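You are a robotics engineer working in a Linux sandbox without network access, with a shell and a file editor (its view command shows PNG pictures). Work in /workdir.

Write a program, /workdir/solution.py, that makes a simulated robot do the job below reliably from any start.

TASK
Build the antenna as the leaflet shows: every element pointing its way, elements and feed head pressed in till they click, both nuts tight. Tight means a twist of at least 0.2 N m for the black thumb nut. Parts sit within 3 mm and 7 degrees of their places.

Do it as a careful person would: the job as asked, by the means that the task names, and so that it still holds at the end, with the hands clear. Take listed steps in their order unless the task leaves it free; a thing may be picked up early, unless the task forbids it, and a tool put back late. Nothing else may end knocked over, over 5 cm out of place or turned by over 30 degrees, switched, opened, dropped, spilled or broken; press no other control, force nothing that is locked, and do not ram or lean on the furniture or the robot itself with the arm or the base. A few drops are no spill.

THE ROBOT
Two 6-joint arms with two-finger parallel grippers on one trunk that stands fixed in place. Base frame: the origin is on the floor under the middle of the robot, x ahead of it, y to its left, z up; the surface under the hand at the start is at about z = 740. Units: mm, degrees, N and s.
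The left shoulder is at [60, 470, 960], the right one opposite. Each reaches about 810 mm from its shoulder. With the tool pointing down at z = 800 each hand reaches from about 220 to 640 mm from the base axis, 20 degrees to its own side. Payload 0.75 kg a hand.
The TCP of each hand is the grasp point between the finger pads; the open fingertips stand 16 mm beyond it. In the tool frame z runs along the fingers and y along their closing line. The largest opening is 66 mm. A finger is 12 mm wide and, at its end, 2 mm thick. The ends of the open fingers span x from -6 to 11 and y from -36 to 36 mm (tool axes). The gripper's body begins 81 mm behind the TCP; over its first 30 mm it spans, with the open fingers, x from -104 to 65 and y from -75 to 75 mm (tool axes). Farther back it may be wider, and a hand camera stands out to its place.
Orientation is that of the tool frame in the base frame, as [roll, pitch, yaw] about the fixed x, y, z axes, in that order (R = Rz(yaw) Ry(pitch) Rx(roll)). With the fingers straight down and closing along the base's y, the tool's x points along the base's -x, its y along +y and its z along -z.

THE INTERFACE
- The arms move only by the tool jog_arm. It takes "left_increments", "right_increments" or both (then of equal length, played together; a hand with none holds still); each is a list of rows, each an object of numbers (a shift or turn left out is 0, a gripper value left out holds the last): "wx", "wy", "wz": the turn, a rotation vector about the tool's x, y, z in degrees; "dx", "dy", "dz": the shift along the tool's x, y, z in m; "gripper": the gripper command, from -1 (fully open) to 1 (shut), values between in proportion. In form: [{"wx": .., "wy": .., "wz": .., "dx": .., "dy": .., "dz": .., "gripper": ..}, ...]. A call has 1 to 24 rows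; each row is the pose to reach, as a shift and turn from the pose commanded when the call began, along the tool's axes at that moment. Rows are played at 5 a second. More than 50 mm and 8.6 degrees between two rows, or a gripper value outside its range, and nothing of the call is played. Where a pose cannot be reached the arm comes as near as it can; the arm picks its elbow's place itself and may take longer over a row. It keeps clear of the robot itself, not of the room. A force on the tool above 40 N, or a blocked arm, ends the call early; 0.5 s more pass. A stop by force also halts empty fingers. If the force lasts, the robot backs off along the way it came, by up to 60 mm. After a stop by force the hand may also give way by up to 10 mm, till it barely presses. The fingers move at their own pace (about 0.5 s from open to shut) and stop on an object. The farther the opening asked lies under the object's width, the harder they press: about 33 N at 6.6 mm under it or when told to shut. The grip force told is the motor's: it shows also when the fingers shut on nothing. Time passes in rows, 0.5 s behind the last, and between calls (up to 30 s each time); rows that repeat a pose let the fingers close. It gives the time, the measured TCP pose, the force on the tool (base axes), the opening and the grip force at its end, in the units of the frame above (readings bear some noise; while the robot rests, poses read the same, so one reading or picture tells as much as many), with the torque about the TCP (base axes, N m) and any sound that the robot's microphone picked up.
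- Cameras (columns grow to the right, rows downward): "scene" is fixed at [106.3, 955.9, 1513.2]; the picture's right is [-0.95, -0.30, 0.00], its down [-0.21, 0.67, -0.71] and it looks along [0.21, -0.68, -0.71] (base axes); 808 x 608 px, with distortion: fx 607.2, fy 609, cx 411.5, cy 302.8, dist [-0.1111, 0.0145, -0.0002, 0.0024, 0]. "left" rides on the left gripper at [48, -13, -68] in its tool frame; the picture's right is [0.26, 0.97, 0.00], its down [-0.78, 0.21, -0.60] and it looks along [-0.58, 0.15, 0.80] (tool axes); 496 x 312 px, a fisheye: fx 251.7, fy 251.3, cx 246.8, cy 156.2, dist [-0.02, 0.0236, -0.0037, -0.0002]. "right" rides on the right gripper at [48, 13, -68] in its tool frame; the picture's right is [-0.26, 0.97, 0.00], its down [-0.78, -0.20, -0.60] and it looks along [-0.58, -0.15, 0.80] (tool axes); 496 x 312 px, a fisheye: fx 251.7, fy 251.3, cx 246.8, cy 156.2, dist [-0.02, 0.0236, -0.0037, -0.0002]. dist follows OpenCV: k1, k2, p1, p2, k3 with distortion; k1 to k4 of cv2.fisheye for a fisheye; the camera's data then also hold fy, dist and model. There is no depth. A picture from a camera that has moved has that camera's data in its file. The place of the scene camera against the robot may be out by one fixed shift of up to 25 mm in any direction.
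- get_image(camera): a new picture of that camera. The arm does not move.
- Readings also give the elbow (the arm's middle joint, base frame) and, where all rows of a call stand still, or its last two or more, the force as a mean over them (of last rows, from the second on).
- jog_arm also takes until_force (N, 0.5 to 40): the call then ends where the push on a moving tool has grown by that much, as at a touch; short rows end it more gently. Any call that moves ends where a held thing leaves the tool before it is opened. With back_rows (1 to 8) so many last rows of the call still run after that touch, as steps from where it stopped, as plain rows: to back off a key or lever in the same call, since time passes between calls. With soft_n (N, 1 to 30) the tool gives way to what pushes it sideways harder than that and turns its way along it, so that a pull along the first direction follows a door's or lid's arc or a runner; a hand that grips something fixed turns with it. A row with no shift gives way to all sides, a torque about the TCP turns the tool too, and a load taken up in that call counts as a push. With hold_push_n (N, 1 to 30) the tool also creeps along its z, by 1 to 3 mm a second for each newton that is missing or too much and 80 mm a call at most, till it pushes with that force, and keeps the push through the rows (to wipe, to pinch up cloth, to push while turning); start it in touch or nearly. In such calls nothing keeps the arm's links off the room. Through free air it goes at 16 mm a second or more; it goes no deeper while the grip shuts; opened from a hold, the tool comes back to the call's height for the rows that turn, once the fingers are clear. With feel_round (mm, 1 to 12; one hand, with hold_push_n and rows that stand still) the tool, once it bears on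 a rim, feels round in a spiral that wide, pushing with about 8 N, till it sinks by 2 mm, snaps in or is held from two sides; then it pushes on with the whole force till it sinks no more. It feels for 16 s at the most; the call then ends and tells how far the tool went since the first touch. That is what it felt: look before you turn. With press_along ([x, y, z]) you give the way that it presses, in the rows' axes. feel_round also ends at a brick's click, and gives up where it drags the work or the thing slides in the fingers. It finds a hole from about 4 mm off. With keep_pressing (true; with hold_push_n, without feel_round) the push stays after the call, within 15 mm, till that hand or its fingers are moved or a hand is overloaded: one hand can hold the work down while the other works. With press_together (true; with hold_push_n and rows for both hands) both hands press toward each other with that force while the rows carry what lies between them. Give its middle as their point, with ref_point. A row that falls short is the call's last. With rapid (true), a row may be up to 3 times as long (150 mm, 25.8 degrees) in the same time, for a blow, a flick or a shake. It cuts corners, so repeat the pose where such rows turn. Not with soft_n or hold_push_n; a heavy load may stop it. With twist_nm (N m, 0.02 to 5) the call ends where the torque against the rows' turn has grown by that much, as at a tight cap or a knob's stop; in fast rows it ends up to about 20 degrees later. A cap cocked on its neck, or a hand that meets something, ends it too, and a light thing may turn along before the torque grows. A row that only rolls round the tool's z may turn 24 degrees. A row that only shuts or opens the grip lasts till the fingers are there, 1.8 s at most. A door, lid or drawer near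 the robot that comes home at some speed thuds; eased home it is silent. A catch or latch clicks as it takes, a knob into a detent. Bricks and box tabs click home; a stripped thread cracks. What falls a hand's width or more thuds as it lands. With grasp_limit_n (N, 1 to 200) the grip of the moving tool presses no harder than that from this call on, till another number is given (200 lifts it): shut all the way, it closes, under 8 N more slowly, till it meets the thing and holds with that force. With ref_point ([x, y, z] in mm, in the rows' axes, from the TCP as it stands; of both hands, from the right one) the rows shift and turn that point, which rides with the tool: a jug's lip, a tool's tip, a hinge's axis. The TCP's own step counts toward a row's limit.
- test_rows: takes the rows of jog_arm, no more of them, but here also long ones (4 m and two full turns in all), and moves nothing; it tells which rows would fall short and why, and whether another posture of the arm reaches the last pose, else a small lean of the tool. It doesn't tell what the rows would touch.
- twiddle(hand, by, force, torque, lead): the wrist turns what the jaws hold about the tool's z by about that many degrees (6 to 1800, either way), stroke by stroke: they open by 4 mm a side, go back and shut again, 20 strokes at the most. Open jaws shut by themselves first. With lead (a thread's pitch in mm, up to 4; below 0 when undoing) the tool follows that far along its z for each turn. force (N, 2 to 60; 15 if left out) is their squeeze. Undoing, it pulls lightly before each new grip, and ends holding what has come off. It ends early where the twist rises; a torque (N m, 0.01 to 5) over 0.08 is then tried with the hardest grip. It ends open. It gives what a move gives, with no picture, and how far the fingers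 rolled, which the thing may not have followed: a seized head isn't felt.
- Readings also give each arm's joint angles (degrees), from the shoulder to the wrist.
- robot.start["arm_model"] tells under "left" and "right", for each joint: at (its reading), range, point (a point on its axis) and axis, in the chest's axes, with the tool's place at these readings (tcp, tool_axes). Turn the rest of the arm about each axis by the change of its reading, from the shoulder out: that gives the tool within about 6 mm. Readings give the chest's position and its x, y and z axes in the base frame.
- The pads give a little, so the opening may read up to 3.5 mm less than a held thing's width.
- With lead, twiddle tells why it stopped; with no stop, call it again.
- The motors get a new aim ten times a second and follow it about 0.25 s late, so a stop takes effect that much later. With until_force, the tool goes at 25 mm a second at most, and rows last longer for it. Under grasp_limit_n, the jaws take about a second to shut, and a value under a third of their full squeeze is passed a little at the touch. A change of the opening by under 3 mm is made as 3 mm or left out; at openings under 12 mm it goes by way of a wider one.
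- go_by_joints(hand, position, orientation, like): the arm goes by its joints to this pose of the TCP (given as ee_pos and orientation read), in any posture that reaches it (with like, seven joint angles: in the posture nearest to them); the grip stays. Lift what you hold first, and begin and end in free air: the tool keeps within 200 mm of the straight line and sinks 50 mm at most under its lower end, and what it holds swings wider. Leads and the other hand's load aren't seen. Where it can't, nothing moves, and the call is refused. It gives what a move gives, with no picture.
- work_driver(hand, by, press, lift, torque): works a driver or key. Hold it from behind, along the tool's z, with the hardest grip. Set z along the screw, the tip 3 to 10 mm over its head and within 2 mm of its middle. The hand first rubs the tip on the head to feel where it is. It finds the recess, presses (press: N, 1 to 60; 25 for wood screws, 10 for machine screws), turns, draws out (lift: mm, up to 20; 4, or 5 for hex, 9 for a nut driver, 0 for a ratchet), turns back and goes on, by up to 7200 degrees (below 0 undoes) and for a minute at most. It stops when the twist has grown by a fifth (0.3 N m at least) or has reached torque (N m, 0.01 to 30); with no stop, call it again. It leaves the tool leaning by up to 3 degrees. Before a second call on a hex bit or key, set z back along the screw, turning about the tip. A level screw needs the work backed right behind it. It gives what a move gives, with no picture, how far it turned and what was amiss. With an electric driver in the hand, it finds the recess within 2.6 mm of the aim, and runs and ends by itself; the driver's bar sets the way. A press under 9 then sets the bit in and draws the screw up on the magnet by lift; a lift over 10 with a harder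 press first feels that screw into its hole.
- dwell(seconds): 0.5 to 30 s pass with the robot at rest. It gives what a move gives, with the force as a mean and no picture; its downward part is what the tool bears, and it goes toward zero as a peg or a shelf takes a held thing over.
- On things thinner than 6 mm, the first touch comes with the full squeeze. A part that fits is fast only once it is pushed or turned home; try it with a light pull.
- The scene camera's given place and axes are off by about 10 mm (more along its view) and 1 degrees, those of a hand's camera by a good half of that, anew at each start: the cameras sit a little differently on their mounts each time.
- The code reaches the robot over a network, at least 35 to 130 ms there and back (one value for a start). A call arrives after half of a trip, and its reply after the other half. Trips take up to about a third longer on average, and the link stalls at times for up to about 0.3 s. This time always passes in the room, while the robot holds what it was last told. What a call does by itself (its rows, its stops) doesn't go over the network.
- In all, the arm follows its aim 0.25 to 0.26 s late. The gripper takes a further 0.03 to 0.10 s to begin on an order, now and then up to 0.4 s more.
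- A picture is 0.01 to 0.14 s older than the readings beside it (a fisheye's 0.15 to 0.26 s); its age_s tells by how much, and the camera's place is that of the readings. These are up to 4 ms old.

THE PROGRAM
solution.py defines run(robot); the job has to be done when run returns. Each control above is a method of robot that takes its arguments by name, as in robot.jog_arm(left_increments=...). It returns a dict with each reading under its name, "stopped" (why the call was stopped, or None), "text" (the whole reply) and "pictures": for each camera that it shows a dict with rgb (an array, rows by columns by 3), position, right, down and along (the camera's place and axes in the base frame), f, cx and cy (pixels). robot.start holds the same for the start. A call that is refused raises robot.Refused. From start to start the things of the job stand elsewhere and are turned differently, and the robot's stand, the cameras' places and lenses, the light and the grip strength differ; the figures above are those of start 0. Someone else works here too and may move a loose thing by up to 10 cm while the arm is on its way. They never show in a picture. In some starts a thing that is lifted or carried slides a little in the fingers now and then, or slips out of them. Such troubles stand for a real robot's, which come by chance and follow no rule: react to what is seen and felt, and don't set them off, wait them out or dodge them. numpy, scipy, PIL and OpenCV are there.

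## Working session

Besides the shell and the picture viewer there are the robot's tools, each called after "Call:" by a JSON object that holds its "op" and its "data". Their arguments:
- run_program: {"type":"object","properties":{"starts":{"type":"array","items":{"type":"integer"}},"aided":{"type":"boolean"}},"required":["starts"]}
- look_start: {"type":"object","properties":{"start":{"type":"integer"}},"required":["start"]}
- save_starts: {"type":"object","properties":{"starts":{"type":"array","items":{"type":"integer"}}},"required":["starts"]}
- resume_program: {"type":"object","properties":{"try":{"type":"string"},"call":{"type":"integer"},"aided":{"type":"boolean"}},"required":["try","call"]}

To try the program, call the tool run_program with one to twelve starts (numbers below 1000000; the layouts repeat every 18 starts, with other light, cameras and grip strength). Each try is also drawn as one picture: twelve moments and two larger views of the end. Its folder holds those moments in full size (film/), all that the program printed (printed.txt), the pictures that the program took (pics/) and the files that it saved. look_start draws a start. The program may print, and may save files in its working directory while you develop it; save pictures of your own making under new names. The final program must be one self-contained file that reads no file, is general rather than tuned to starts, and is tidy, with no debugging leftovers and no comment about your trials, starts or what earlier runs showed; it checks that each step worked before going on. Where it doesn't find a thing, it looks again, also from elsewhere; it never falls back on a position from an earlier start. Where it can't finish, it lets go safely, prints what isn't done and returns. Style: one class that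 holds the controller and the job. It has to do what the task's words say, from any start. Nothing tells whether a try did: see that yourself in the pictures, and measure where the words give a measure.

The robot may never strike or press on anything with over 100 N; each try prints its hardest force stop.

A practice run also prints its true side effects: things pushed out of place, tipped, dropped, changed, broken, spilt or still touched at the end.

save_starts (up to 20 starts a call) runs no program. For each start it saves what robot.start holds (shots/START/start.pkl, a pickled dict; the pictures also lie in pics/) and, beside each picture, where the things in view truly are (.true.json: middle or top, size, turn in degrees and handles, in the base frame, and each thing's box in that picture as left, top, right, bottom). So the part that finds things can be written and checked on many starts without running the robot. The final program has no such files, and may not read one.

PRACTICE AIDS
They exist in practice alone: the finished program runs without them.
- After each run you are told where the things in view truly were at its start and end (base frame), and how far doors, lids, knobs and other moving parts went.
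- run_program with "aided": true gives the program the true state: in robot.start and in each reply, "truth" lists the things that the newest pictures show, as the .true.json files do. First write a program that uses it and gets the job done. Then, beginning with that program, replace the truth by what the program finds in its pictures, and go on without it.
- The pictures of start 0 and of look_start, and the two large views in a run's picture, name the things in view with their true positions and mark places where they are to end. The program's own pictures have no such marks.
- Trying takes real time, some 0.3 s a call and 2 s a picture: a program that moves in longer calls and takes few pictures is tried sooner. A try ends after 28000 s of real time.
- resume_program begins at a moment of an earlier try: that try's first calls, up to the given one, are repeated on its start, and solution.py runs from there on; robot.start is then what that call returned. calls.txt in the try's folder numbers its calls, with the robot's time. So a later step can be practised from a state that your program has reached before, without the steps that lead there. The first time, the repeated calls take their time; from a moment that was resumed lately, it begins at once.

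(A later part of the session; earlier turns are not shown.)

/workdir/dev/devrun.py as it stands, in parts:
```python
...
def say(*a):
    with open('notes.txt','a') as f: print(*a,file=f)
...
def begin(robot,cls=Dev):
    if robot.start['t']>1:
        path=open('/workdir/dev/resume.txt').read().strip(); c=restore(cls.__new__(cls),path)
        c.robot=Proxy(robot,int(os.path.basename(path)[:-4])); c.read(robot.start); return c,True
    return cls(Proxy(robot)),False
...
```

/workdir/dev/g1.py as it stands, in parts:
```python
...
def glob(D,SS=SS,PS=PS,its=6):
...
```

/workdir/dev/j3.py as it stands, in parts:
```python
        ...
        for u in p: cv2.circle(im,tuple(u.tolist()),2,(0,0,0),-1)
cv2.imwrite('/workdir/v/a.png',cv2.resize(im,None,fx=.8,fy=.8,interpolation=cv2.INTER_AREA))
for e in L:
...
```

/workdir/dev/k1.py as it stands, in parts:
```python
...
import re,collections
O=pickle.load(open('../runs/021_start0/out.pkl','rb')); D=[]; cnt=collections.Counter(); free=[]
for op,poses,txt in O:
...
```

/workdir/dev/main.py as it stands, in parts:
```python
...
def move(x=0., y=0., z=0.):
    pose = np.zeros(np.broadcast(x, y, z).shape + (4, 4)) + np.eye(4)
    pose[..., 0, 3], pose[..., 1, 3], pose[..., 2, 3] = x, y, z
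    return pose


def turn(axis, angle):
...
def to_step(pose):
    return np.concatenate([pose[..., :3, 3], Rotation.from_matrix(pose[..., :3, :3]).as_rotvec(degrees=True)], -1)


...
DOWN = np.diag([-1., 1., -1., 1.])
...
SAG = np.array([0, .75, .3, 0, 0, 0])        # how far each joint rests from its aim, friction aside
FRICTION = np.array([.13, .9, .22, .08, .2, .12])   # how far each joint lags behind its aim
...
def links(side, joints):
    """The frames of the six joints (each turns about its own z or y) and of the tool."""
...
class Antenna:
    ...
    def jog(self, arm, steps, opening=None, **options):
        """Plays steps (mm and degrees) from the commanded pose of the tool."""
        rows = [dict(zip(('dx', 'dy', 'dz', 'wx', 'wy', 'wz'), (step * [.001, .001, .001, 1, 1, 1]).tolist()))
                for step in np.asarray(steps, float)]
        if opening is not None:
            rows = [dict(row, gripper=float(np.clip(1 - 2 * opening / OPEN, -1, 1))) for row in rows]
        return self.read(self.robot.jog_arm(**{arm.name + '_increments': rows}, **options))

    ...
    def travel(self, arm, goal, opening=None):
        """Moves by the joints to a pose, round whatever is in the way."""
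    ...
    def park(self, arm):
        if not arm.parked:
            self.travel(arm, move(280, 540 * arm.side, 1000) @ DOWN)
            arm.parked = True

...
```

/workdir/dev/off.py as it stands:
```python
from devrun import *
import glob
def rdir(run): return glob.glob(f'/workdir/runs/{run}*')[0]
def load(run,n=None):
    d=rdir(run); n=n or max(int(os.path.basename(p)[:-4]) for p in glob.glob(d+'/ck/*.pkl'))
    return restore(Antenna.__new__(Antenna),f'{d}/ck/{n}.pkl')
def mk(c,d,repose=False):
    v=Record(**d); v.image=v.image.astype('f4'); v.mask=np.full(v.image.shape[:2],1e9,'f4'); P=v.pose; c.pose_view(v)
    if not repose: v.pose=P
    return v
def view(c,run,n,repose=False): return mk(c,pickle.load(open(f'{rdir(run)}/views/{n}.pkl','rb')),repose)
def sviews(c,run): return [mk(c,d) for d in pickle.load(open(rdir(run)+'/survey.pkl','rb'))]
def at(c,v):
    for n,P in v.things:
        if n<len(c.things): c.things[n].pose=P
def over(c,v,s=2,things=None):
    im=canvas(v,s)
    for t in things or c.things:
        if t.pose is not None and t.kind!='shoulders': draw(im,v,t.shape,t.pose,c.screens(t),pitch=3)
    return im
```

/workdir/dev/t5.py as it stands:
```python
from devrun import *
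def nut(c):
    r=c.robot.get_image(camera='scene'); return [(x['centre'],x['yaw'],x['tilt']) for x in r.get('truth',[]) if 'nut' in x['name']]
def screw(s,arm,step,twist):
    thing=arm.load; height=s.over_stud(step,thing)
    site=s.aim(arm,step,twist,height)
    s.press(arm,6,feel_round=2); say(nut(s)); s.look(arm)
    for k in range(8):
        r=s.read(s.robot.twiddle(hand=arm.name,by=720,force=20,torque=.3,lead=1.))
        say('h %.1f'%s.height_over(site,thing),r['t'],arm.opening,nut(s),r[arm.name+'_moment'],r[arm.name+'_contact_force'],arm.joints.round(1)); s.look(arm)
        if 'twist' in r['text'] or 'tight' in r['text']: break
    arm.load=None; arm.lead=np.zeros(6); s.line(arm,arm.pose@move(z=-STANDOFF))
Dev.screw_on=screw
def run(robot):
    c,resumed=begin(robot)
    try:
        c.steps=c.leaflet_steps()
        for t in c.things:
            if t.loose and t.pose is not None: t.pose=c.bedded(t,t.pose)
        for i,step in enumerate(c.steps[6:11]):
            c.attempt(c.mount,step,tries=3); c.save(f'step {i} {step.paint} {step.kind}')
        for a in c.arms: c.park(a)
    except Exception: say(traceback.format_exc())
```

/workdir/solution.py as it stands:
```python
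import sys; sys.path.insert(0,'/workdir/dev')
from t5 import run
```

```bash
cd /workdir/dev; cat ../runs/022*/notes.txt | cut -c1-420 | tail -n +9
```

```text
   site [0.1, -0.1, -0.0, 0.0, -0.0, 0.0] sc 0.88/12
   #215 jog_arm hold_p=9 feel_r=3 the left went: [-3.0, 2.1, -12.1] | stopped in row 5 (left hand): sank
   press [-0.2, -0.3, 60.4, -0.1, 0.1, -105.2] -> [-0.1, 0.5, 40.9, -0.4, 0.1, -105.2] False 18.2
!! the brass spacer did not go on
 #217 route brass spacer14 1.2 l w20 p[-0.6, -0.5, -3.5] z[-0.2, -0.2, -0.96] y[-0.7, 0.7, -0.0]
  v63 load True [-0.1, -0.0, -0.1, -0.1, 0.1, 0.0] sc 0.78/45 n1
   site [0.0, -0.0, -0.0, 0.0, -0.0, -0.0] sc 0.95/11
   settle True 11 [-0.1  0.2  0.1] [0.1, -0.2, 0.4]
     trace [-21.  24.  90.  10.  79.  36.] [1.4, 0.2, 0.6] [-0.6, -0.5, -0.9] [-0.3, 0.6, -0.5] [-0.7, -0.2, 0.6] [0.9, -0.2, 0.1] [0.8, -0.1, -0.1] [-1.6, 0.7, -1.9] [-1.3, 0.3, -1.2] [1.6, -1.0, 1.2] [0.3, 0.6, 1.1] [-0.5, 0.2, -0.2] [-0.1, 0.2, 0.1]
     tracej [0.02, -0.13, 0.04, 0.11, -0.38, 0.21] [-0.02, -0.05, 0.25, -0.16, -0.33, 0.16] [-0.01, 0.02, 0.12, 0.11, -0.09, 0.13] [-0.02, -0.04, -0.03, -0.15, 0.18, 0.12] [0.01, 0.02, -0.07, -0.02, -0.19, 0.12] [0.0, -0.0, 0.0, 0.0, -0.26, 0.19] [-0.02, 0.05, 0.38, 0.04, -0.19, 0.17] [-0.05, 0.08, 0.19, 0.01, -0.01, 0.09] [-0.1, 0.04, -0.34, 0.05, -0.01, 0.15] [0.07, -0.04, -0.15, 0.01, 0.17, 0.1] [0.01, -0.0, 0.07,
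  v64 load True [0.0, 0.0, 0.1, -0.0, 0.1, 0.0] sc 0.78/45 n1
   site [0.1, -0.0, 0.0, -0.0, -0.0, -0.0] sc 0.85/11
   #237 jog_arm hold_p=9 feel_r=3 the left went: [-0.1, 0.6, -40.1] | stopped in row 5 (left hand): sank
   press [-0.2, -0.1, 60.7, -0.3, -0.1, -105.2] -> [0.1, 0.3, 0.8, -0.2, -0.1, -105.3] False 18.2
  v65 inspect [0.1, 0.3, 0.2, 0.1, -0.1, 0.0] sc 0.90/22
== ck 242 step 0 brass spacer t=417 real=64 cpu=4 view=65
 #242 route white spacer15 0.9 l w20 p[0.0, 0.0, -4.0] z[0.0, 0.0, -1.0] y[0.5, 0.9, 0.0]
  v66 confirm True [0.1, 0.2, 0.0, -0.5, 0.6, 0.3] head 0.2 flat 0.86/38 free 0.86 last 0.86/38
  v67 confirm True [-0.2, 0.6, 0.8, -0.0, -0.0, 0.2] head 1.0 flat 0.83/77 free 0.84 last 0.88/39
  #252 grip left 18.2 moved [-1.0, -0.0, -0.4, 0.0, -0.3, -0.0]
 #253 route white spacer15 0.9 l w20 p[0.4, -0.2, -4.2] z[0.0, -0.0, -1.0] y[0.5, 0.9, 0.0]
  v68 load True [-0.1, -0.1, -0.1, -0.0, -0.2, 0.0] sc 0.95/51 n1
   site [0.5, 0.1, 0.0, 0.1, -0.0, 0.1] sc 0.81/37
   settle False 15 [ 1.4 -0.1  3.8] [-0.2, -0.4, 0.2]
     trace [ -47.   50.   42.    0.   88. -152.] [1.4, -0.2, -2.0] [-1.9, 1.3, -5.6] [0.5, -0.5, -0.3] [0.3, 1.0, 0.0] [-0.1, -0.9, 2.0] [1.0, -0.9, 2.3] [-0.4, 1.1, 0.1] [0.2, -0.5, 1.0] [-0.7, -0.5, 0.0] [-0.6, 1.1, -1.8] [2.8, -3.9, 5.5] [-2.2, 2.1, -3.4] [1.9, -0.7, -0.5] [-0.9, 0.3, -3.7] [0.3, 0.3, 2.4] [1.4, -0.1, 3.8]
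     tracej [-0.05, 0.69, -0.19, 0.11, -0.1, 0.14] [-0.17, 0.53, 0.79, 0.06, -0.2, -0.08] [-0.07, 0.34, 0.14, -0.07, -0.21, 0.03] [0.03, 0.06, 0.61, -0.11, -0.26, 0.03] [-0.14, -0.07, 0.47, -0.09, -0.35, -0.14] [-0.05, -0.08, 0.46, -0.1, -0.55, -0.06] [-0.03, -0.03, 0.76, -0.06, -0.23, -0.03] [-0.07, 0.11, 0.33, -0.12, -0.25, 0.03] [-0.12, 0.07, 0.59, -0.16, -0.34, 0.08] [0.05, 0.29, 0.51, -0.27, -0.07, 0.15] [-0.08,
  v69 load True [0.0, 0.0, 0.0, 0.0, 0.0, -0.0] sc 0.96/51 n1
   site [0.3, -0.1, -0.0, 0.0, -0.0, 0.1] sc 0.74/30
   settle False 12 [ 1.3  0.8 -0.8] [-0.2, -0.3, -0.2]
     trace [ -47.   50.   44.    0.   86. -152.] [-3.4, -0.1, -0.9] [1.0, 0.0, -0.5] [-1.9, 1.4, -0.5] [1.6, -1.4, 4.3] [-0.3, -0.5, 0.8] [0.2, 0.5, -0.1] [-0.9, 0.0, -4.4] [-0.9, 2.8, -3.6] [1.2, -0.7, 2.8] [-0.0, -1.4, 2.4] [-1.4, 0.6, -2.2] [1.2, 0.9, -1.2] [1.3, 0.8, -0.8]
     tracej [-0.33, -0.25, 0.48, -0.2, 0.23, -0.22] [-0.08, -0.36, 0.64, 0.02, -0.65, -0.0] [-0.08, -0.25, 0.41, -0.28, 0.35, -0.06] [-0.03, -0.34, -0.32, -0.27, -0.0, -0.02] [-0.16, -0.12, -0.06, -0.14, 0.15, -0.15] [-0.07, -0.14, 0.13, -0.09, 0.06, -0.06] [-0.15, 0.18, 0.34, -0.16, -0.19, -0.15] [-0.06, 0.05, 0.45, 0.09, 0.26, -0.06] [-0.08, 0.04, -0.74, -0.1, 0.53, -0.16] [-0.2, 0.15, -0.88, -0.14, 0.69, 0.03] [-0
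   #289 jog_arm hold_p=9 feel_r=3 the left went: [-4.8, 2.4, -48.3]
   press [1.3, 0.9, 59.2, -0.4, 0.0, 134.8] -> [-0.3, 0.6, 3.9, -4.0, 1.4, 134.6] False 18.2
!! the white spacer did not go on
 #291 route white spacer15 0.8 l w20 p[0.4, -0.1, -4.1] z[-0.0, -0.0, -1.0] y[0.5, 0.9, -0.0]
  v70 load True [-0.1, 0.0, 0.2, -0.8, -1.5, 0.0] sc 0.94/51 n1
   site [0.4, -0.0, -0.0, 0.0, -0.0, 0.2] sc 0.79/37
   settle False 15 [ 3.1 -2.8  6.9] [-1.0, -0.7, -0.3]
     trace [ -46.   48.   45.   -1.   84. -151.] [1.4, -0.5, -2.3] [-0.6, 1.1, -4.0] [-0.7, 0.3, -0.6] [0.6, -1.3, 2.6] [-2.0, 1.6, -3.8] [1.2, -1.0, 2.0] [0.6, 0.5, 1.9] [-0.4, -0.3, 1.4] [-0.1, -0.4, 0.3] [0.5, -0.2, 0.4] [-1.0, 2.2, -4.9] [-0.3, 0.3, -2.4] [0.2, -1.6, 2.3] [-0.2, 2.6, -1.4] [2.9, -2.4, 6.5] [3.1, -2.8, 6.9]
     tracej [-0.03, 1.33, -0.8, 0.16, 1.12, -0.01] [-0.09, 0.93, 0.28, 0.23, 0.75, -0.07] [-0.1, 0.23, 0.95, 0.09, 0.16, 0.02] [-0.12, 0.1, 0.62, 0.1, 0.04, -0.01] [-0.18, 0.15, 1.7, 0.3, -0.17, -0.08] [-0.14, 0.15, 0.61, 0.32, -0.02, -0.05] [-0.02, 0.08, 0.76, 0.16, 0.22, 0.09] [-0.17, 0.16, 0.71, 0.22, 0.29, -0.06] [-0.15, 0.27, 0.7, 0.22, 0.18, -0.05] [-0.09, 0.36, 0.52, 0.22, 0.27, 0.01] [-0.08, 0.38, 1.48, 0.35,
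  v71 load True [-0.0, 0.0, 0.1, -0.0, -0.1, 0.0] sc 0.96/51 n1
   site [0.6, 0.1, -0.0, 0.0, -0.0, 0.0] sc 0.70/23
   settle False 15 [-0.2  0.3 -2. ] [0.1, -0.1, 0.4]
     trace [ -46.   48.   47.   -0.   83. -152.] [-1.4, 1.3, -2.0] [-1.6, 0.9, -1.7] [1.1, 1.0, 0.0] [-0.5, -1.9, 1.4] [-0.3, 0.5, 0.6] [1.3, -0.9, -0.3] [-2.1, 2.2, -4.7] [0.1, 0.1, -2.3] [0.0, -1.2, 0.5] [0.3, 0.6, 1.2] [-0.2, 0.4, 1.3] [-0.4, 0.1, 1.4] [0.8, -0.9, -0.9] [-0.6, -0.3, 0.8] [-0.2, 0.4, -1.7] [-0.2, 0.3, -2.0]
     tracej [0.09, -0.04, 0.07, -0.26, 0.34, 0.63] [-0.03, -0.11, 0.15, -0.09, 0.23, 0.49] [0.18, -0.13, -0.13, -0.11, 0.08, 0.4] [-0.13, -0.13, -0.37, -0.12, 0.11, 0.08] [0.01, -0.15, -0.22, -0.0, 0.37, 0.11] [0.02, 0.41, -1.09, 0.03, 0.54, 0.12] [0.0, 0.4, -0.27, -0.04, 0.81, 0.13] [0.12, 0.04, -0.01, -0.28, -0.1, 0.25] [0.04, -0.12, -0.22, -0.34, -0.04, 0.07] [0.15, -0.31, -0.03, -0.24, 0.13, 0.18] [0.04, -0.31, -
   #329 jog_arm hold_p=9 feel_r=3 the left went: [-0.1, 0.0, -40.4] | stopped in row 5 (left hand): sank
   press [-0.2, 0.3, 58.0, -0.1, -0.2, 135.4] -> [0.5, -0.3, -0.3, -0.2, 0.0, 135.5] False 18.2
  v72 inspect [0.7, -0.5, 0.1, 0.2, 0.1, -0.0] sc 0.94/26
== ck 334 step 1 white spacer t=546 real=155 cpu=5 view=72
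 #334 route many upper boom16 5.3 l w20 p[0.0, -174.0, -16.0] z[0.0, 0.0, -1.0] y[1.0, 0.0, 0.0]
  v73 confirm False [2.0, 0.4, 6.4, 0.5, 13.5, -0.1] head 5.4 flat 0.92/255 free 0.91 last 0.92/255
 #338 route many upper boom16 0.2 l w20 p[0.0, -174.0, -16.0] z[0.0, 0.0, -1.0] y[1.0, 0.0, 0.0]
  v74 confirm True [-0.4, 0.1, -0.1, -0.1, 0.0, 0.1] head 5.8 flat 0.84/299 free 0.84 last 0.84/299
  v75 confirm True [-0.2, -0.0, -1.0, -0.2, -0.1, 0.0] head 5.8 flat 0.80/680 free 0.81 last 0.79/382
  #348 grip left 19.5 moved [-0.2, 0.0, 0.2, -0.0, 0.0, -0.0]
 #349 route many upper boom16 0.0 l w20 p[-0.0, -173.4, -16.1] z[0.0, -0.0, -1.0] y[1.0, 0.0, 0.0]
  v76 load True [-1.0, 0.1, -0.5, -0.1, -0.4, 0.2] sc 0.73/478 n1
   site [-0.3, 0.2, -0.1, 0.1, -0.0, -0.0] sc 0.83/20
   settle False 15 [-0.2 -1.2  0.1] [0.0, -0.1, -0.0]
     trace [-36.  30.  79.  -0.  71.  54.] [1.4, -0.6, 1.6] [-1.0, -0.2, -1.5] [-0.3, 0.7, -1.5] [0.0, -0.2, 1.1] [0.9, 0.4, -0.4] [-1.5, 0.4, -0.4] [0.8, -1.1, 1.5] [0.8, -0.5, 1.0] [0.2, -0.6, 0.7] [-0.6, 0.3, -0.4] [-0.1, 1.0, -0.4] [0.4, -1.2, 0.6] [-1.3, 0.3, -1.5] [1.2, 0.1, -0.2] [0.2, -0.7, -0.0] [-0.2, -1.2, 0.1]
     tracej [0.24, -0.42, 0.4, -0.14, -0.67, 0.08] [-0.0, 0.01, 0.3, 0.12, -0.12, 0.05] [0.19, 0.04, 0.26, -0.03, -0.08, 0.29] [0.2, 0.04, -0.27, -0.18, 0.48, 0.06] [0.21, -0.03, 0.16, 0.06, -0.21, 0.09] [0.18, -0.11, 0.28, -0.23, 0.15, 0.34] [0.1, -0.05, -0.2, -0.03, 0.11, -0.08] [0.11, -0.04, -0.11, 0.06, 0.06, 0.2] [0.16, -0.02, -0.08, -0.15, 0.13, 0.21] [0.17, -0.07, 0.22, -0.12, 0.01, 0.1] [0.18, -0.05, 0.2, 0.1
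  v77 load True [-0.1, -0.0, 0.0, 0.0, -0.0, 0.0] sc 0.71/480 n1
   site [-0.1, 0.0, -0.0, 0.0, -0.0, -0.1] sc 0.75/17
   settle False 15 [-1.1  1.3 -1.1] [0.3, 0.4, 0.1]
     trace [-36.  30.  80.  -0.  71.  54.] [1.1, -0.4, 3.2] [0.8, 0.2, 0.9] [-0.7, -0.1, -1.0] [-0.5, 1.4, -0.1] [1.2, -0.4, 0.2] [-1.3, -0.0, -1.0] [-0.8, 0.3, -1.2] [-0.0, 1.0, -0.2] [-0.5, -0.2, -0.2] [-0.3, -0.5, 0.0] [1.4, 1.3, 0.6] [-0.1, -0.9, 0.6] [1.9, 0.4, 0.0] [-0.4, -1.2, -0.9] [-1.0, 1.3, -1.1] [-1.1, 1.3, -1.1]
     tracej [-0.04, -0.51, 0.0, 0.09, -0.52, -0.06] [0.07, -0.29, 0.09, -0.09, -0.57, 0.1] [-0.06, -0.18, 0.29, -0.12, -0.66, 0.18] [0.08, -0.2, 0.14, -0.06, -0.22, 0.2] [0.07, -0.15, -0.01, -0.18, -0.67, 0.24] [-0.08, -0.14, 0.21, -0.15, -0.41, 0.07] [-0.07, -0.1, 0.19, 0.0, -0.45, 0.13] [0.09, -0.16, 0.09, -0.09, -0.34, 0.02] [-0.06, -0.11, -0.01, -0.09, -0.31, 0.17] [-0.04, -0.09, -0.07, -0.18, -0.31, 0.02] [0.05,
   #387 jog_arm hold_p=9 feel_r=3 the left went: [-0.7, -0.4, -26.1] | stopped in row 5 (left hand): sank
   press [-1.2, 1.2, 40.0, 0.3, 0.4, 0.1] -> [-1.6, -0.2, -0.8, -0.3, -1.5, 0.5] False 19.5
  v78 inspect [-0.3, -0.4, 0.2, 0.2, -0.2, 0.1] sc 0.73/393
== ck 392 step 2 many upper boom t=626 real=209 cpu=7 view=78
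 #392 route black nut17 24.5 l w25 p[-0.0, -5.3, -1.6] z[-0.0, -0.5, -0.87] y[-1.0, 0.0, 0.0]
  v79 confirm True [0.2, 0.9, -0.2, 0.4, -2.1, 0.1] head 7.9 flat 0.83/26 free 0.78 last 0.83/26
  v80 confirm True [0.6, -0.5, -0.8, 0.0, 0.0, -0.2] head 7.1 flat 0.77/80 free 0.81 last 0.76/54
  #402 grip left 23.9 moved [0.1, 0.1, -0.0, 0.0, -0.0, -0.1]
 #403 route black nut17 1.5 l w25 p[-0.0, -5.5, -2.1] z[-0.0, -0.5, -0.87] y[-1.0, 0.0, 0.0]
  v81 load True [0.1, -0.3, -1.5, -0.2, 0.1, -0.0] sc 0.64/67 n1
   site [0.5, -0.3, 0.3, -0.1, -0.0, 0.1] sc 0.86/88
  v82 load True [-0.0, -0.1, -0.6, -0.3, 0.0, 0.0] sc 0.69/66 n1
   site [0.5, -0.3, 0.3, -0.1, -0.0, 0.1] sc 0.83/103
   #423 jog_arm hold_p=6 feel_r=2 the left went: [-2.5, 1.5, -6.8]
   press [0.1, -0.1, 19.5, -0.1, 0.1, -0.4] -> [-0.3, 0.6, 6.2, -0.8, 0.8, -3.0] False 23.9
[([450.0, 364.0, 864.0], 125.0, 0)]
   #427 twiddle by=720 force=20 torque=0.3 lead=1.0 fingers rolled: 279.0 | strokes: 4 | stopped: the grip shut on nothing
h 20.3 752.9 0.0 [([450.0, 364.0, 863.0], 135.0, 0)] [0.01, 0.11, -0.05] [0.7, -0.1, 2.3] [  1.7  17.9 105.2 -34.4  62.9  31.2]
   #431 twiddle by=720 force=20 torque=0.3 lead=1.0 fingers rolled: 0.0 | strokes: 0 | stopped: the jaws are shut, and hold nothing
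h 19.6 756.6 0.0 [([450.0, 364.0, 863.0], 135.0, 0)] [-0.02, 0.1, -0.08] [-1.1, -0.2, 1.2] [  1.7  17.9 105.4 -34.4  62.8  31.3]
   #435 twiddle by=720 force=20 torque=0.3 lead=1.0 fingers rolled: 0.0 | strokes: 0 | stopped: the jaws are shut, and hold nothing
h 19.1 760.1 0.0 [([450.0, 364.0, 863.0], 135.0, 0)] [-0.01, 0.08, -0.06] [-1.0, -0.6, 1.5] [  1.7  18.  105.5 -34.4  62.8  31.2]
   #439 twiddle by=720 force=20 torque=0.3 lead=1.0 fingers rolled: 0.0 | strokes: 0 | stopped: the jaws are shut, and hold nothing
h 18.6 763.6 0.0 [([450.0, 364.0, 863.0], 135.0, 0)] [0.03, 0.05, -0.05] [-0.1, -0.8, 1.0] [  1.6  18.  105.4 -34.4  62.8  31.1]
   #443 twiddle by=720 force=20 torque=0.3 lead=1.0 fingers rolled: 0.0 | strokes: 0 | stopped: the jaws are shut, and hold nothing
h 18.5 767.2 0.0 [([450.0, 364.0, 863.0], 135.0, 0)] [-0.01, 0.08, -0.04] [-0.5, 0.2, 1.4] [  1.6  18.  105.5 -34.4  62.8  31.2]
   #447 twiddle by=720 force=20 torque=0.3 lead=1.0 fingers rolled: 0.0 | strokes: 0 | stopped: the jaws are shut, and hold nothing
h 18.4 770.7 0.0 [([450.0, 364.0, 863.0], 135.0, 0)] [0.05, 0.06, -0.03] [-1.5, 0.8, 1.4] [  1.7  18.1 105.5 -34.5  62.8  31.3]
   #451 twiddle by=720 force=20 torque=0.3 lead=1.0 fingers rolled: 0.0 | strokes: 0 | stopped: the jaws are shut, and hold nothing
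h 18.2 774.2 0.0 [([450.0, 364.0, 863.0], 135.0, 0)] [0.02, 0.04, -0.01] [-1.3, 0.2, 2.5] [  1.7  18.1 105.5 -34.5  62.8  31.3]
   #455 twiddle by=720 force=20 torque=0.3 lead=1.0 fingers rolled: 0.0 | strokes: 0 | stopped: the jaws are shut, and hold nothing
h 18.2 777.9 0.0 [([450.0, 364.0, 863.0], 135.0, 0)] [0.03, 0.02, -0.02] [-0.9, 0.5, 2.9] [  1.7  18.1 105.5 -34.5  62.8  31.3]
!! the black nut is not at its place
 #461 route black nut18 70.0
 #461 route black nut18 0.1 r w25 p[-0.0, -3.8, -4.0] z[0.0, 0.0, -1.0] y[-1.0, 0.0, 0.0]
 #461 route black nut18 1.2 l w25 p[-3.7, -1.0, -4.0] z[0.0, 0.0, -1.0] y[-0.3, 1.0, 0.0]
 #461 route black nut18 0.1 r w25 p[1.0, -3.7, -4.0] z[0.0, 0.0, -1.0] y[-1.0, -0.3, 0.0]
 #461 route black nut18 4.8 l w25 p[3.7, -1.0, -4.0] z[0.0, 0.0, -1.0] y[-0.3, -1.0, 0.0]
 #461 route black nut18 8.3 r w25 p[2.7, -2.7, 2.0] z[0.0, 0.0, -1.0] y[-0.7, -0.7, 0.0]
 #461 route black nut18 8.4 l w25 p[-2.7, 2.7, 2.0] z[0.0, 0.0, -1.0] y[0.7, 0.7, 0.0]
 #461 route black nut18 8.3 r w25 p[-2.7, -2.7, 2.0] z[0.0, 0.0, -1.0] y[-0.7, 0.7, 0.0]
 #461 route black nut18 8.4 l w25 p[2.7, 2.7, 2.0] z[0.0, 0.0, -1.0] y[0.7, -0.7, 0.0]
 #461 route black nut18 0.1 r w25 p[3.7, -1.0, -4.0] z[0.0, 0.0, -1.0] y[-0.3, -1.0, 0.0]
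  v93 confirm True [-0.1, -0.7, -0.3, -0.9, -1.2, 0.0] head 0.0 flat 0.72/38 free 0.73 last 0.72/38
  v94 confirm True [0.2, 0.2, 0.5, -0.0, 0.0, -0.4] head 0.5 flat 0.69/101 free 0.76 last 0.69/63
  #477 grip right 24.6 moved [-0.3, 0.1, 0.1, 0.0, -0.0, -0.0]
 #478 route black nut18 0.0 r w25 p[4.3, -1.1, -3.6] z[-0.0, 0.0, -1.0] y[-0.3, -1.0, 0.0]
 #485 route black nut18 1.2 l w25 p[-3.7, -1.0, -4.0] z[0.0, 0.0, -1.0] y[-0.3, 1.0, 0.0]
  v95 confirm True [-1.8, -0.5, -1.0, -0.1, 0.1, -0.5] head -0.2 flat 0.69/40 free 0.69 last 0.68/40
  v96 confirm True [0.9, -0.0, 0.0, 2.2, -4.2, -0.2] head -1.2 flat 0.69/102 free 0.79 last 0.89/60
  #505 grip left 23.8 moved [-0.6, 0.8, -1.6, -0.2, -0.1, 0.0]
 #506 route black nut18 0.0 l w25 p[-4.1, -1.1, -3.8] z[0.0, 0.0, -1.0] y[-0.3, 1.0, 0.0]
  v97 load False [-0.0, 0.0, -6.9, -1.0, 3.9, -0.0] sc 0.50/58 n7
!! the black nut has shifted in the left hand
 #509 route black nut18 0.2 l w25 p[-4.3, -1.2, 2.7] z[0.07, 0.02, -1.0] y[-0.3, 1.0, -0.0]
  v98 load True [0.2, 0.1, -0.5, -0.8, 2.7, 0.0] sc 0.68/56 n1
   site [0.3, -0.1, 0.0, -0.0, 0.0, -0.0] sc 0.80/24
  v99 load True [-0.2, -0.1, 0.1, -0.2, 0.7, 0.0] sc 0.78/54 n1
   site [-0.1, -0.4, 0.0, 0.1, 0.0, 0.0] sc 0.79/27
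   settle False 6 [1.2 0.6 1.7] [-0.1, -0.4, 0.2]
     trace [-12.  18.  98.  -7.  68. 126.] [0.6, 0.6, 2.1] [0.8, 0.5, 2.1] [1.2, 0.7, 1.6] [1.2, 0.7, 1.6] [1.2, 0.7, 1.6] [1.2, 0.7, 1.6] [1.2, 0.6, 1.7]
     tracej [-0.11, 0.04, -0.14, 0.2, 0.34, -0.1] [-0.09, 0.03, -0.13, 0.14, 0.26, -0.05] [-0.04, -0.02, 0.05, 0.09, -0.08, 0.03] [-0.04, -0.02, 0.04, 0.1, -0.07, 0.12] [-0.04, -0.02, 0.05, 0.09, -0.08, 0.03] [-0.04, -0.02, 0.05, 0.09, -0.08, 0.03] [0.0, 0.0, 0.0, 0.0, 0.0, 0.0]
   #528 jog_arm hold_p=6 feel_r=2 the left went: [-0.6, -0.4, 0.0]
   press [1.2, 0.7, 21.6, 0.4, -0.2, -149.8] -> [0.5, 0.2, 21.6, 0.5, -0.5, -150.2] False 23.7
[([450.0, 364.0, 863.0], 127.0, 0)]
   #532 twiddle by=720 force=20 torque=0.3 lead=1.0 fingers rolled: 0.0 | strokes: 0 | stopped: the grip shut on nothing
h 28.1 938.1 0.0 [([450.0, 364.0, 863.0], 127.0, 0)] [0.04, 0.15, -0.02] [3.4, -0.7, 4.1] [-11.6  17.7  96.6  -6.7  69.5 -52.9]
   #536 twiddle by=720 force=20 torque=0.3 lead=1.0 fingers rolled: 0.0 | strokes: 0 | stopped: the jaws are shut, and hold nothing
h 28.1 941.6 0.0 [([450.0, 364.0, 863.0], 127.0, 0), ([451.0, 363.0, 880.0], -27.0, 0)] [0.01, 0.12, 0.0] [3.7, -0.6, 2.7] [-11.6  17.7  96.7  -6.7  69.4 -52.8]
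   #540 twiddle by=720 force=20 torque=0.3 lead=1.0 fingers rolled: 0.0 | strokes: 0 | stopped: the jaws are shut, and hold nothing
h 28.1 945.2 0.0 [([450.0, 364.0, 863.0], 127.0, 0), ([451.0, 363.0, 880.0], -27.0, 0)] [0.02, 0.11, -0.03] [2.9, -0.3, 2.7] [-11.6  17.7  96.7  -6.7  69.4 -52.8]
   #544 twiddle by=720 force=20 torque=0.3 lead=1.0 fingers rolled: 0.0 | strokes: 0 | stopped: the jaws are shut, and hold nothing
h 28.1 948.7 0.0 [([450.0, 364.0, 863.0], 127.0, 0), ([451.0, 363.0, 880.0], -28.0, 0)] [0.02, 0.05, -0.04] [2.2, 0.1, 2.8] [-11.6  17.7  96.7  -6.7  69.4 -52.8]
   #548 twiddle by=720 force=20 torque=0.3 lead=1.0 fingers rolled: 0.0 | strokes: 0 | stopped: the jaws are shut, and hold nothing
h 28.1 952.3 0.0 [([450.0, 364.0, 863.0], 127.0, 0), ([451.0, 363.0, 880.0], -28.0, 0)] [0.0, 0.05, 0.03] [1.7, 0.0, 2.5] [-11.6  17.6  96.8  -6.7  69.4 -52.8]
   #552 twiddle by=720 force=20 torque=0.3 lead=1.0 fingers rolled: 0.0 | strokes: 0 | stopped: the jaws are shut, and hold nothing
h 28.1 955.8 0.0 [([450.0, 364.0, 863.0], 127.0, 0), ([450.0, 363.0, 880.0], -28.0, 0)] [-0.01, 0.03, -0.01] [2.4, -1.0, 1.8] [-11.6  17.6  96.8  -6.7  69.4 -52.8]
   #556 twiddle by=720 force=20 torque=0.3 lead=1.0 fingers rolled: 0.0 | strokes: 0 | stopped: the jaws are shut, and hold nothing
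h 28.1 959.4 0.0 [([450.0, 364.0, 863.0], 127.0, 0), ([450.0, 363.0, 880.0], -28.0, 0)] [0.01, 0.0, -0.01] [1.4, 0.2, 1.7] [-11.6  17.6  96.8  -6.7  69.3 -52.8]
   #560 twiddle by=720 force=20 torque=0.3 lead=1.0 fingers rolled: 0.0 | strokes: 0 | stopped: the jaws are shut, and hold nothing
h 28.1 962.9 0.0 [([450.0, 364.0, 863.0], 127.0, 0), ([450.0, 363.0, 880.0], -28.0, 0)] [-0.01, 0.01, 0.0] [1.6, -0.1, 2.0] [-11.6  17.6  96.8  -6.7  69.3 -52.8]
!! the black nut is not at its place
Traceback (most recent call last):
  File "/workdir/dev/t5.py", line 21, in run
    c.attempt(c.mount,step,tries=3); c.save(f'step {i} {step.paint} {step.kind}')
    ~~~~~~~~~^^^^^^^^^^^^^^^^^^^^^^
  File "/workdir/dev/main.py", line 1793, in attempt
    raise RuntimeError('too many mishaps')
RuntimeError: too many mishaps
```

```bash
cd /workdir/dev; cat > t6.py <<'E'
from devrun import *
def run(robot):
    c,resumed=begin(robot); out=[]
    try:
        a=c.arms[0]; c.park(c.arms[1])
        for P in (move(450,50,900)@turn('z',100)@DOWN, move(450,330,900)@turn('y',-30)@DOWN, move(330,200,880)@turn('z',-90)@DOWN,move(380,40,930)@turn('x',-45)@DOWN):
            c.travel(a,P); q0=a.readings+a.lead-SAG; q=q0.copy(); rec=[]
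            amp=np.array([.06,.3,.1,.06,.08,.07])
            for s in [1]*10+[-1]*12+[1]*12:
                q1=q+s*amp; c.jog(a,[to_step(inv(links(1,q)[-1])@links(1,q1)[-1])]*2); q=q1; rec.append((q-q0,a.readings-q0,c.reply['left_contact_force'],c.reply['left_moment']))
            out.append((q0,rec)); a.lead=FRICTION.copy()
        pickle.dump(out,open('out.pkl','wb'))
    except Exception: say(traceback.format_exc())
E
sed -i 's/from t5 /from t6 /' ../solution.py
```

```text
(no output)
```

Call:
{"op": "run_program", "data": {"starts": [0,25]}}

```text
start 0: the program ran to its end; ended at 167 s after 141 calls; force stops 0; side effects: none; picture: runs/023_start0/film.png
truly, at the start (base frame, mm): upper boom middle [268.0, 174.0, 758.0], turned -90.0 degrees; red antenna element middle [568.0, 428.0, 747.0], turned 74.0 degrees; red antenna element middle [595.0, -278.0, 747.0], turned -4.0 degrees; orange antenna element middle [579.0, 236.0, 747.0], turned 180.0 degrees; orange antenna element middle [404.0, -77.0, 761.0], turned 89.0 degrees; yellow antenna element middle [206.0, 367.0, 747.0], turned -98.0 degrees; yellow antenna element middle [494.0, 118.0, 752.0], turned -75.0 degrees; green antenna element middle [369.0, 593.0, 747.0], turned -87.0 degrees; green antenna element middle [431.0, -7.0, 747.0], turned -158.0 degrees; blue antenna element middle [543.0, 315.0, 747.0], turned 141.0 degrees; blue antenna element middle [315.0, -173.0, 747.0], turned -91.0 degrees; purple antenna element middle [248.0, 598.0, 748.0], turned -170.0 degrees; purple antenna element middle [589.0, 21.0, 748.0], turned -87.0 degrees; brass spacer middle [258.0, 646.0, 750.0], turned -179.0 degrees; white spacer middle [352.0, 327.0, 750.0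], turned 5.0 degrees; black thumb nut middle [260.0, -161.0, 756.0], turned 130.0 degrees
truly, at the end (base frame, mm): upper boom middle [268.0, 174.0, 758.0], turned -90.0 degrees; red antenna element middle [568.0, 428.0, 747.0], turned 74.0 degrees; orange antenna element middle [579.0, 236.0, 747.0], turned 180.0 degrees; orange antenna element middle [404.0, -77.0, 761.0], turned 89.0 degrees; yellow antenna element middle [206.0, 367.0, 747.0], turned -98.0 degrees; yellow antenna element middle [494.0, 118.0, 752.0], turned -75.0 degrees; green antenna element middle [369.0, 593.0, 747.0], turned -87.0 degrees; green antenna element middle [431.0, -7.0, 747.0], turned -158.0 degrees; blue antenna element middle [543.0, 315.0, 747.0], turned 141.0 degrees; blue antenna element middle [315.0, -173.0, 747.0], turned -91.0 degrees; purple antenna element middle [248.0, 598.0, 748.0], turned -170.0 degrees; purple antenna element middle [589.0, 21.0, 748.0], turned -87.0 degrees; brass spacer middle [258.0, 646.0, 750.0], turned -179.0 degrees; white spacer middle [352.0, 327.0, 750.0], turned 5.0 degrees; black thumb nut middle [260.0, -161.0, 756.0], turned 130.0 degrees; black thumb nut middle [398.0, -213.0, 748.0], turned 118.0 degrees

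start 25: the program ran to its end; ended at 160 s after 141 calls; force stops 0; side effects: none; picture: runs/023_start25/film.png
truly, at the start (base frame, mm): upper boom middle [230.0, 69.0, 758.0], turned -90.0 degrees; red antenna element middle [536.0, 475.0, 760.0], turned -90.0 degrees; red antenna element middle [520.0, -77.0, 747.0], turned -177.0 degrees; orange antenna element middle [336.0, 251.0, 747.0], turned -48.0 degrees; orange antenna element middle [573.0, 129.0, 747.0], turned 99.0 degrees; yellow antenna element middle [513.0, 425.0, 761.0], turned -90.0 degrees; yellow antenna element middle [356.0, -107.0, 747.0], turned -180.0 degrees; green antenna element middle [546.0, 287.0, 747.0], turned 93.0 degrees; green antenna element middle [478.0, -250.0, 762.0], turned -88.0 degrees; blue antenna element middle [462.0, 564.0, 747.0], turned -14.0 degrees; blue antenna element middle [557.0, -200.0, 747.0], turned -175.0 degrees; purple antenna element middle [362.0, 553.0, 748.0], turned 53.0 degrees; purple antenna element middle [576.0, -141.0, 748.0], turned 3.0 degrees; brass spacer middle [230.0, 415.0, 750.0], turned -76.0 degrees; white spacer middle [327.0, 414.0, 758.0], turned 115.0 degrees; black thumb nut middle [370.0, 68.0, 748.0], turned -106.0 degrees
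truly, at the end (base frame, mm): upper boom middle [230.0, 69.0, 758.0], turned -90.0 degrees; red antenna element middle [536.0, 475.0, 760.0], turned -90.0 degrees; red antenna element middle [520.0, -77.0, 747.0], turned -177.0 degrees; orange antenna element middle [336.0, 251.0, 747.0], turned -48.0 degrees; orange antenna element middle [573.0, 129.0, 747.0], turned 99.0 degrees; yellow antenna element middle [513.0, 425.0, 761.0], turned -90.0 degrees; yellow antenna element middle [356.0, -107.0, 747.0], turned -180.0 degrees; green antenna element middle [546.0, 287.0, 747.0], turned 93.0 degrees; green antenna element middle [478.0, -250.0, 762.0], turned -88.0 degrees; blue antenna element middle [462.0, 564.0, 747.0], turned -14.0 degrees; blue antenna element middle [557.0, -200.0, 747.0], turned -175.0 degrees; purple antenna element middle [362.0, 553.0, 748.0], turned 53.0 degrees; purple antenna element middle [576.0, -141.0, 748.0], turned 3.0 degrees; brass spacer middle [230.0, 415.0, 750.0], turned -76.0 degrees; white spacer middle [327.0, 414.0, 758.0], turned 115.0 degrees; black thumb nut middle [370.0, 68.0, 748.0], turned -106.0 degrees
```

```bash
cd /workdir/dev; python3 - <<'E'
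from off import *
import matplotlib; matplotlib.use('Agg'); import matplotlib.pyplot as plt
fig,ax=plt.subplots(2,6,figsize=(16,7))
for r,d in enumerate(sorted(glob.glob('../runs/023*'))):
  for q0,rec in pickle.load(open(d+'/out.pkl','rb')):
    C=np.array([x[0] for x in rec]); Q=np.array([x[1] for x in rec])
    for j in range(6): ax[r,j].plot(C[:,j],Q[:,j]-Q[9,j],'.-'); ax[r,j].grid(True)
plt.tight_layout(); plt.savefig('/workdir/v/a.png',dpi=85)
E
```

```text
Traceback (most recent call last):
  File "<stdin>", line 2, in <module>
ModuleNotFoundError: No module named 'matplotlib'
```

View /workdir/v/a.png

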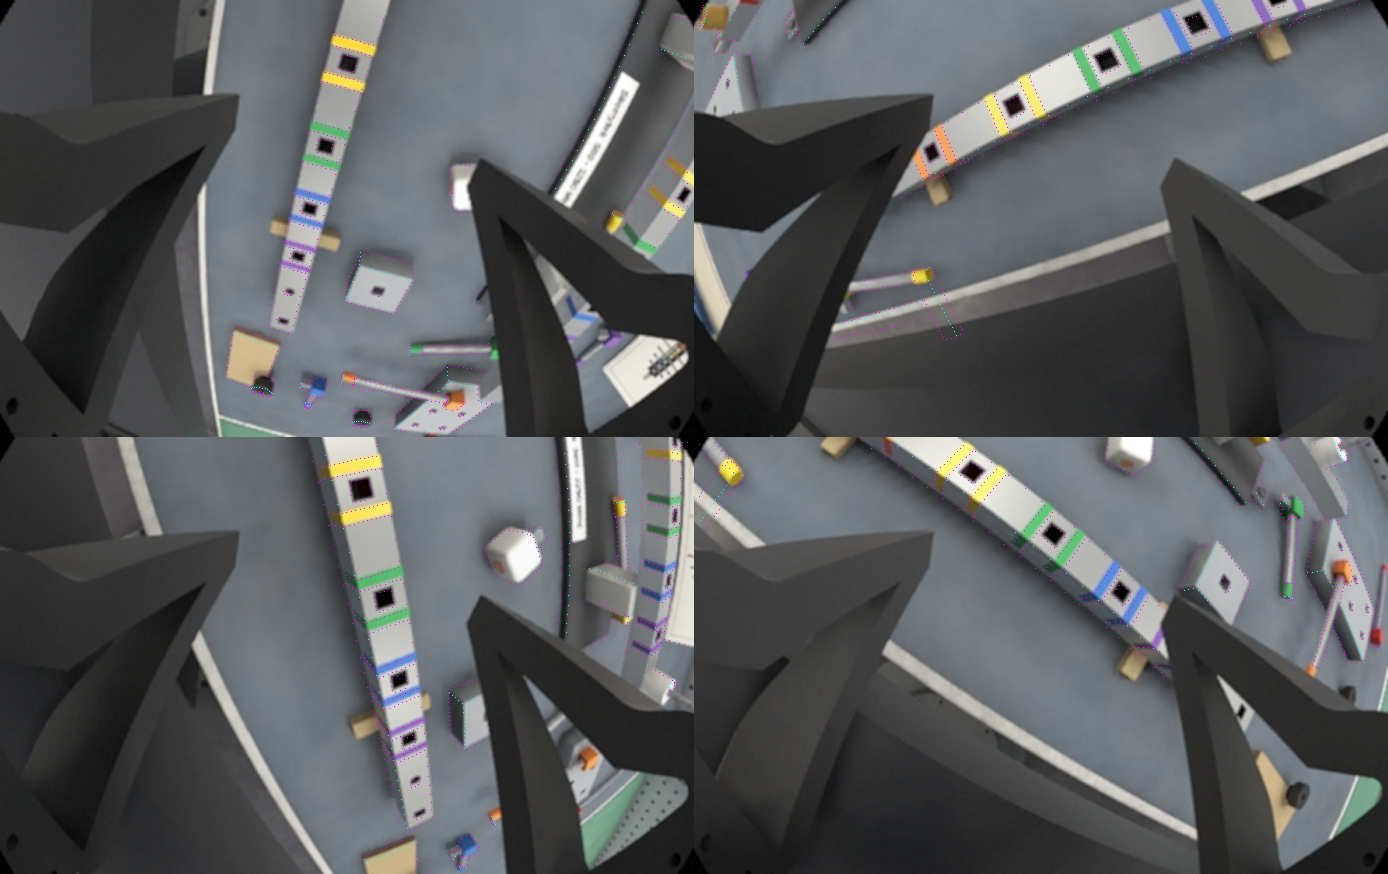

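```bash
cd /workdir; ls; wc -l src/*.py dev/main.py; cat dev/t6.py
```

```text
cache
dev
pics
runs
shots
solution.py
src
start0
v
    86 src/a_geo.py
    90 src/b_shape.py
   114 src/c_models.py
   145 src/d_see.py
    87 src/e_kin.py
   222 src/f_find.py
   167 src/g_plan.py
   183 src/h_ctl.py
   311 src/i_look.py
   101 src/j_route.py
   220 src/k_skill.py
    79 src/l_job.py
  1805 dev/main.py
  3610 total
from devrun import *
def run(robot):
    c,resumed=begin(robot); out=[]
    try:
        a=c.arms[0]; c.park(c.arms[1])
        for P in (move(450,50,900)@turn('z',100)@DOWN, move(450,330,900)@turn('y',-30)@DOWN, move(330,200,880)@turn('z',-90)@DOWN,move(380,40,930)@turn('x',-45)@DOWN):
            c.travel(a,P); q0=a.readings+a.lead-SAG; q=q0.copy(); rec=[]
            amp=np.array([.06,.3,.1,.06,.08,.07])
            for s in [1]*10+[-1]*12+[1]*12:
                q1=q+s*amp; c.jog(a,[to_step(inv(links(1,q)[-1])@links(1,q1)[-1])]*2); q=q1; rec.append((q-q0,a.readings-q0,c.reply['left_contact_force'],c.reply['left_moment']))
            out.append((q0,rec)); a.lead=FRICTION.copy()
        pickle.dump(out,open('out.pkl','wb'))
    except Exception: say(traceback.format_exc())
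```

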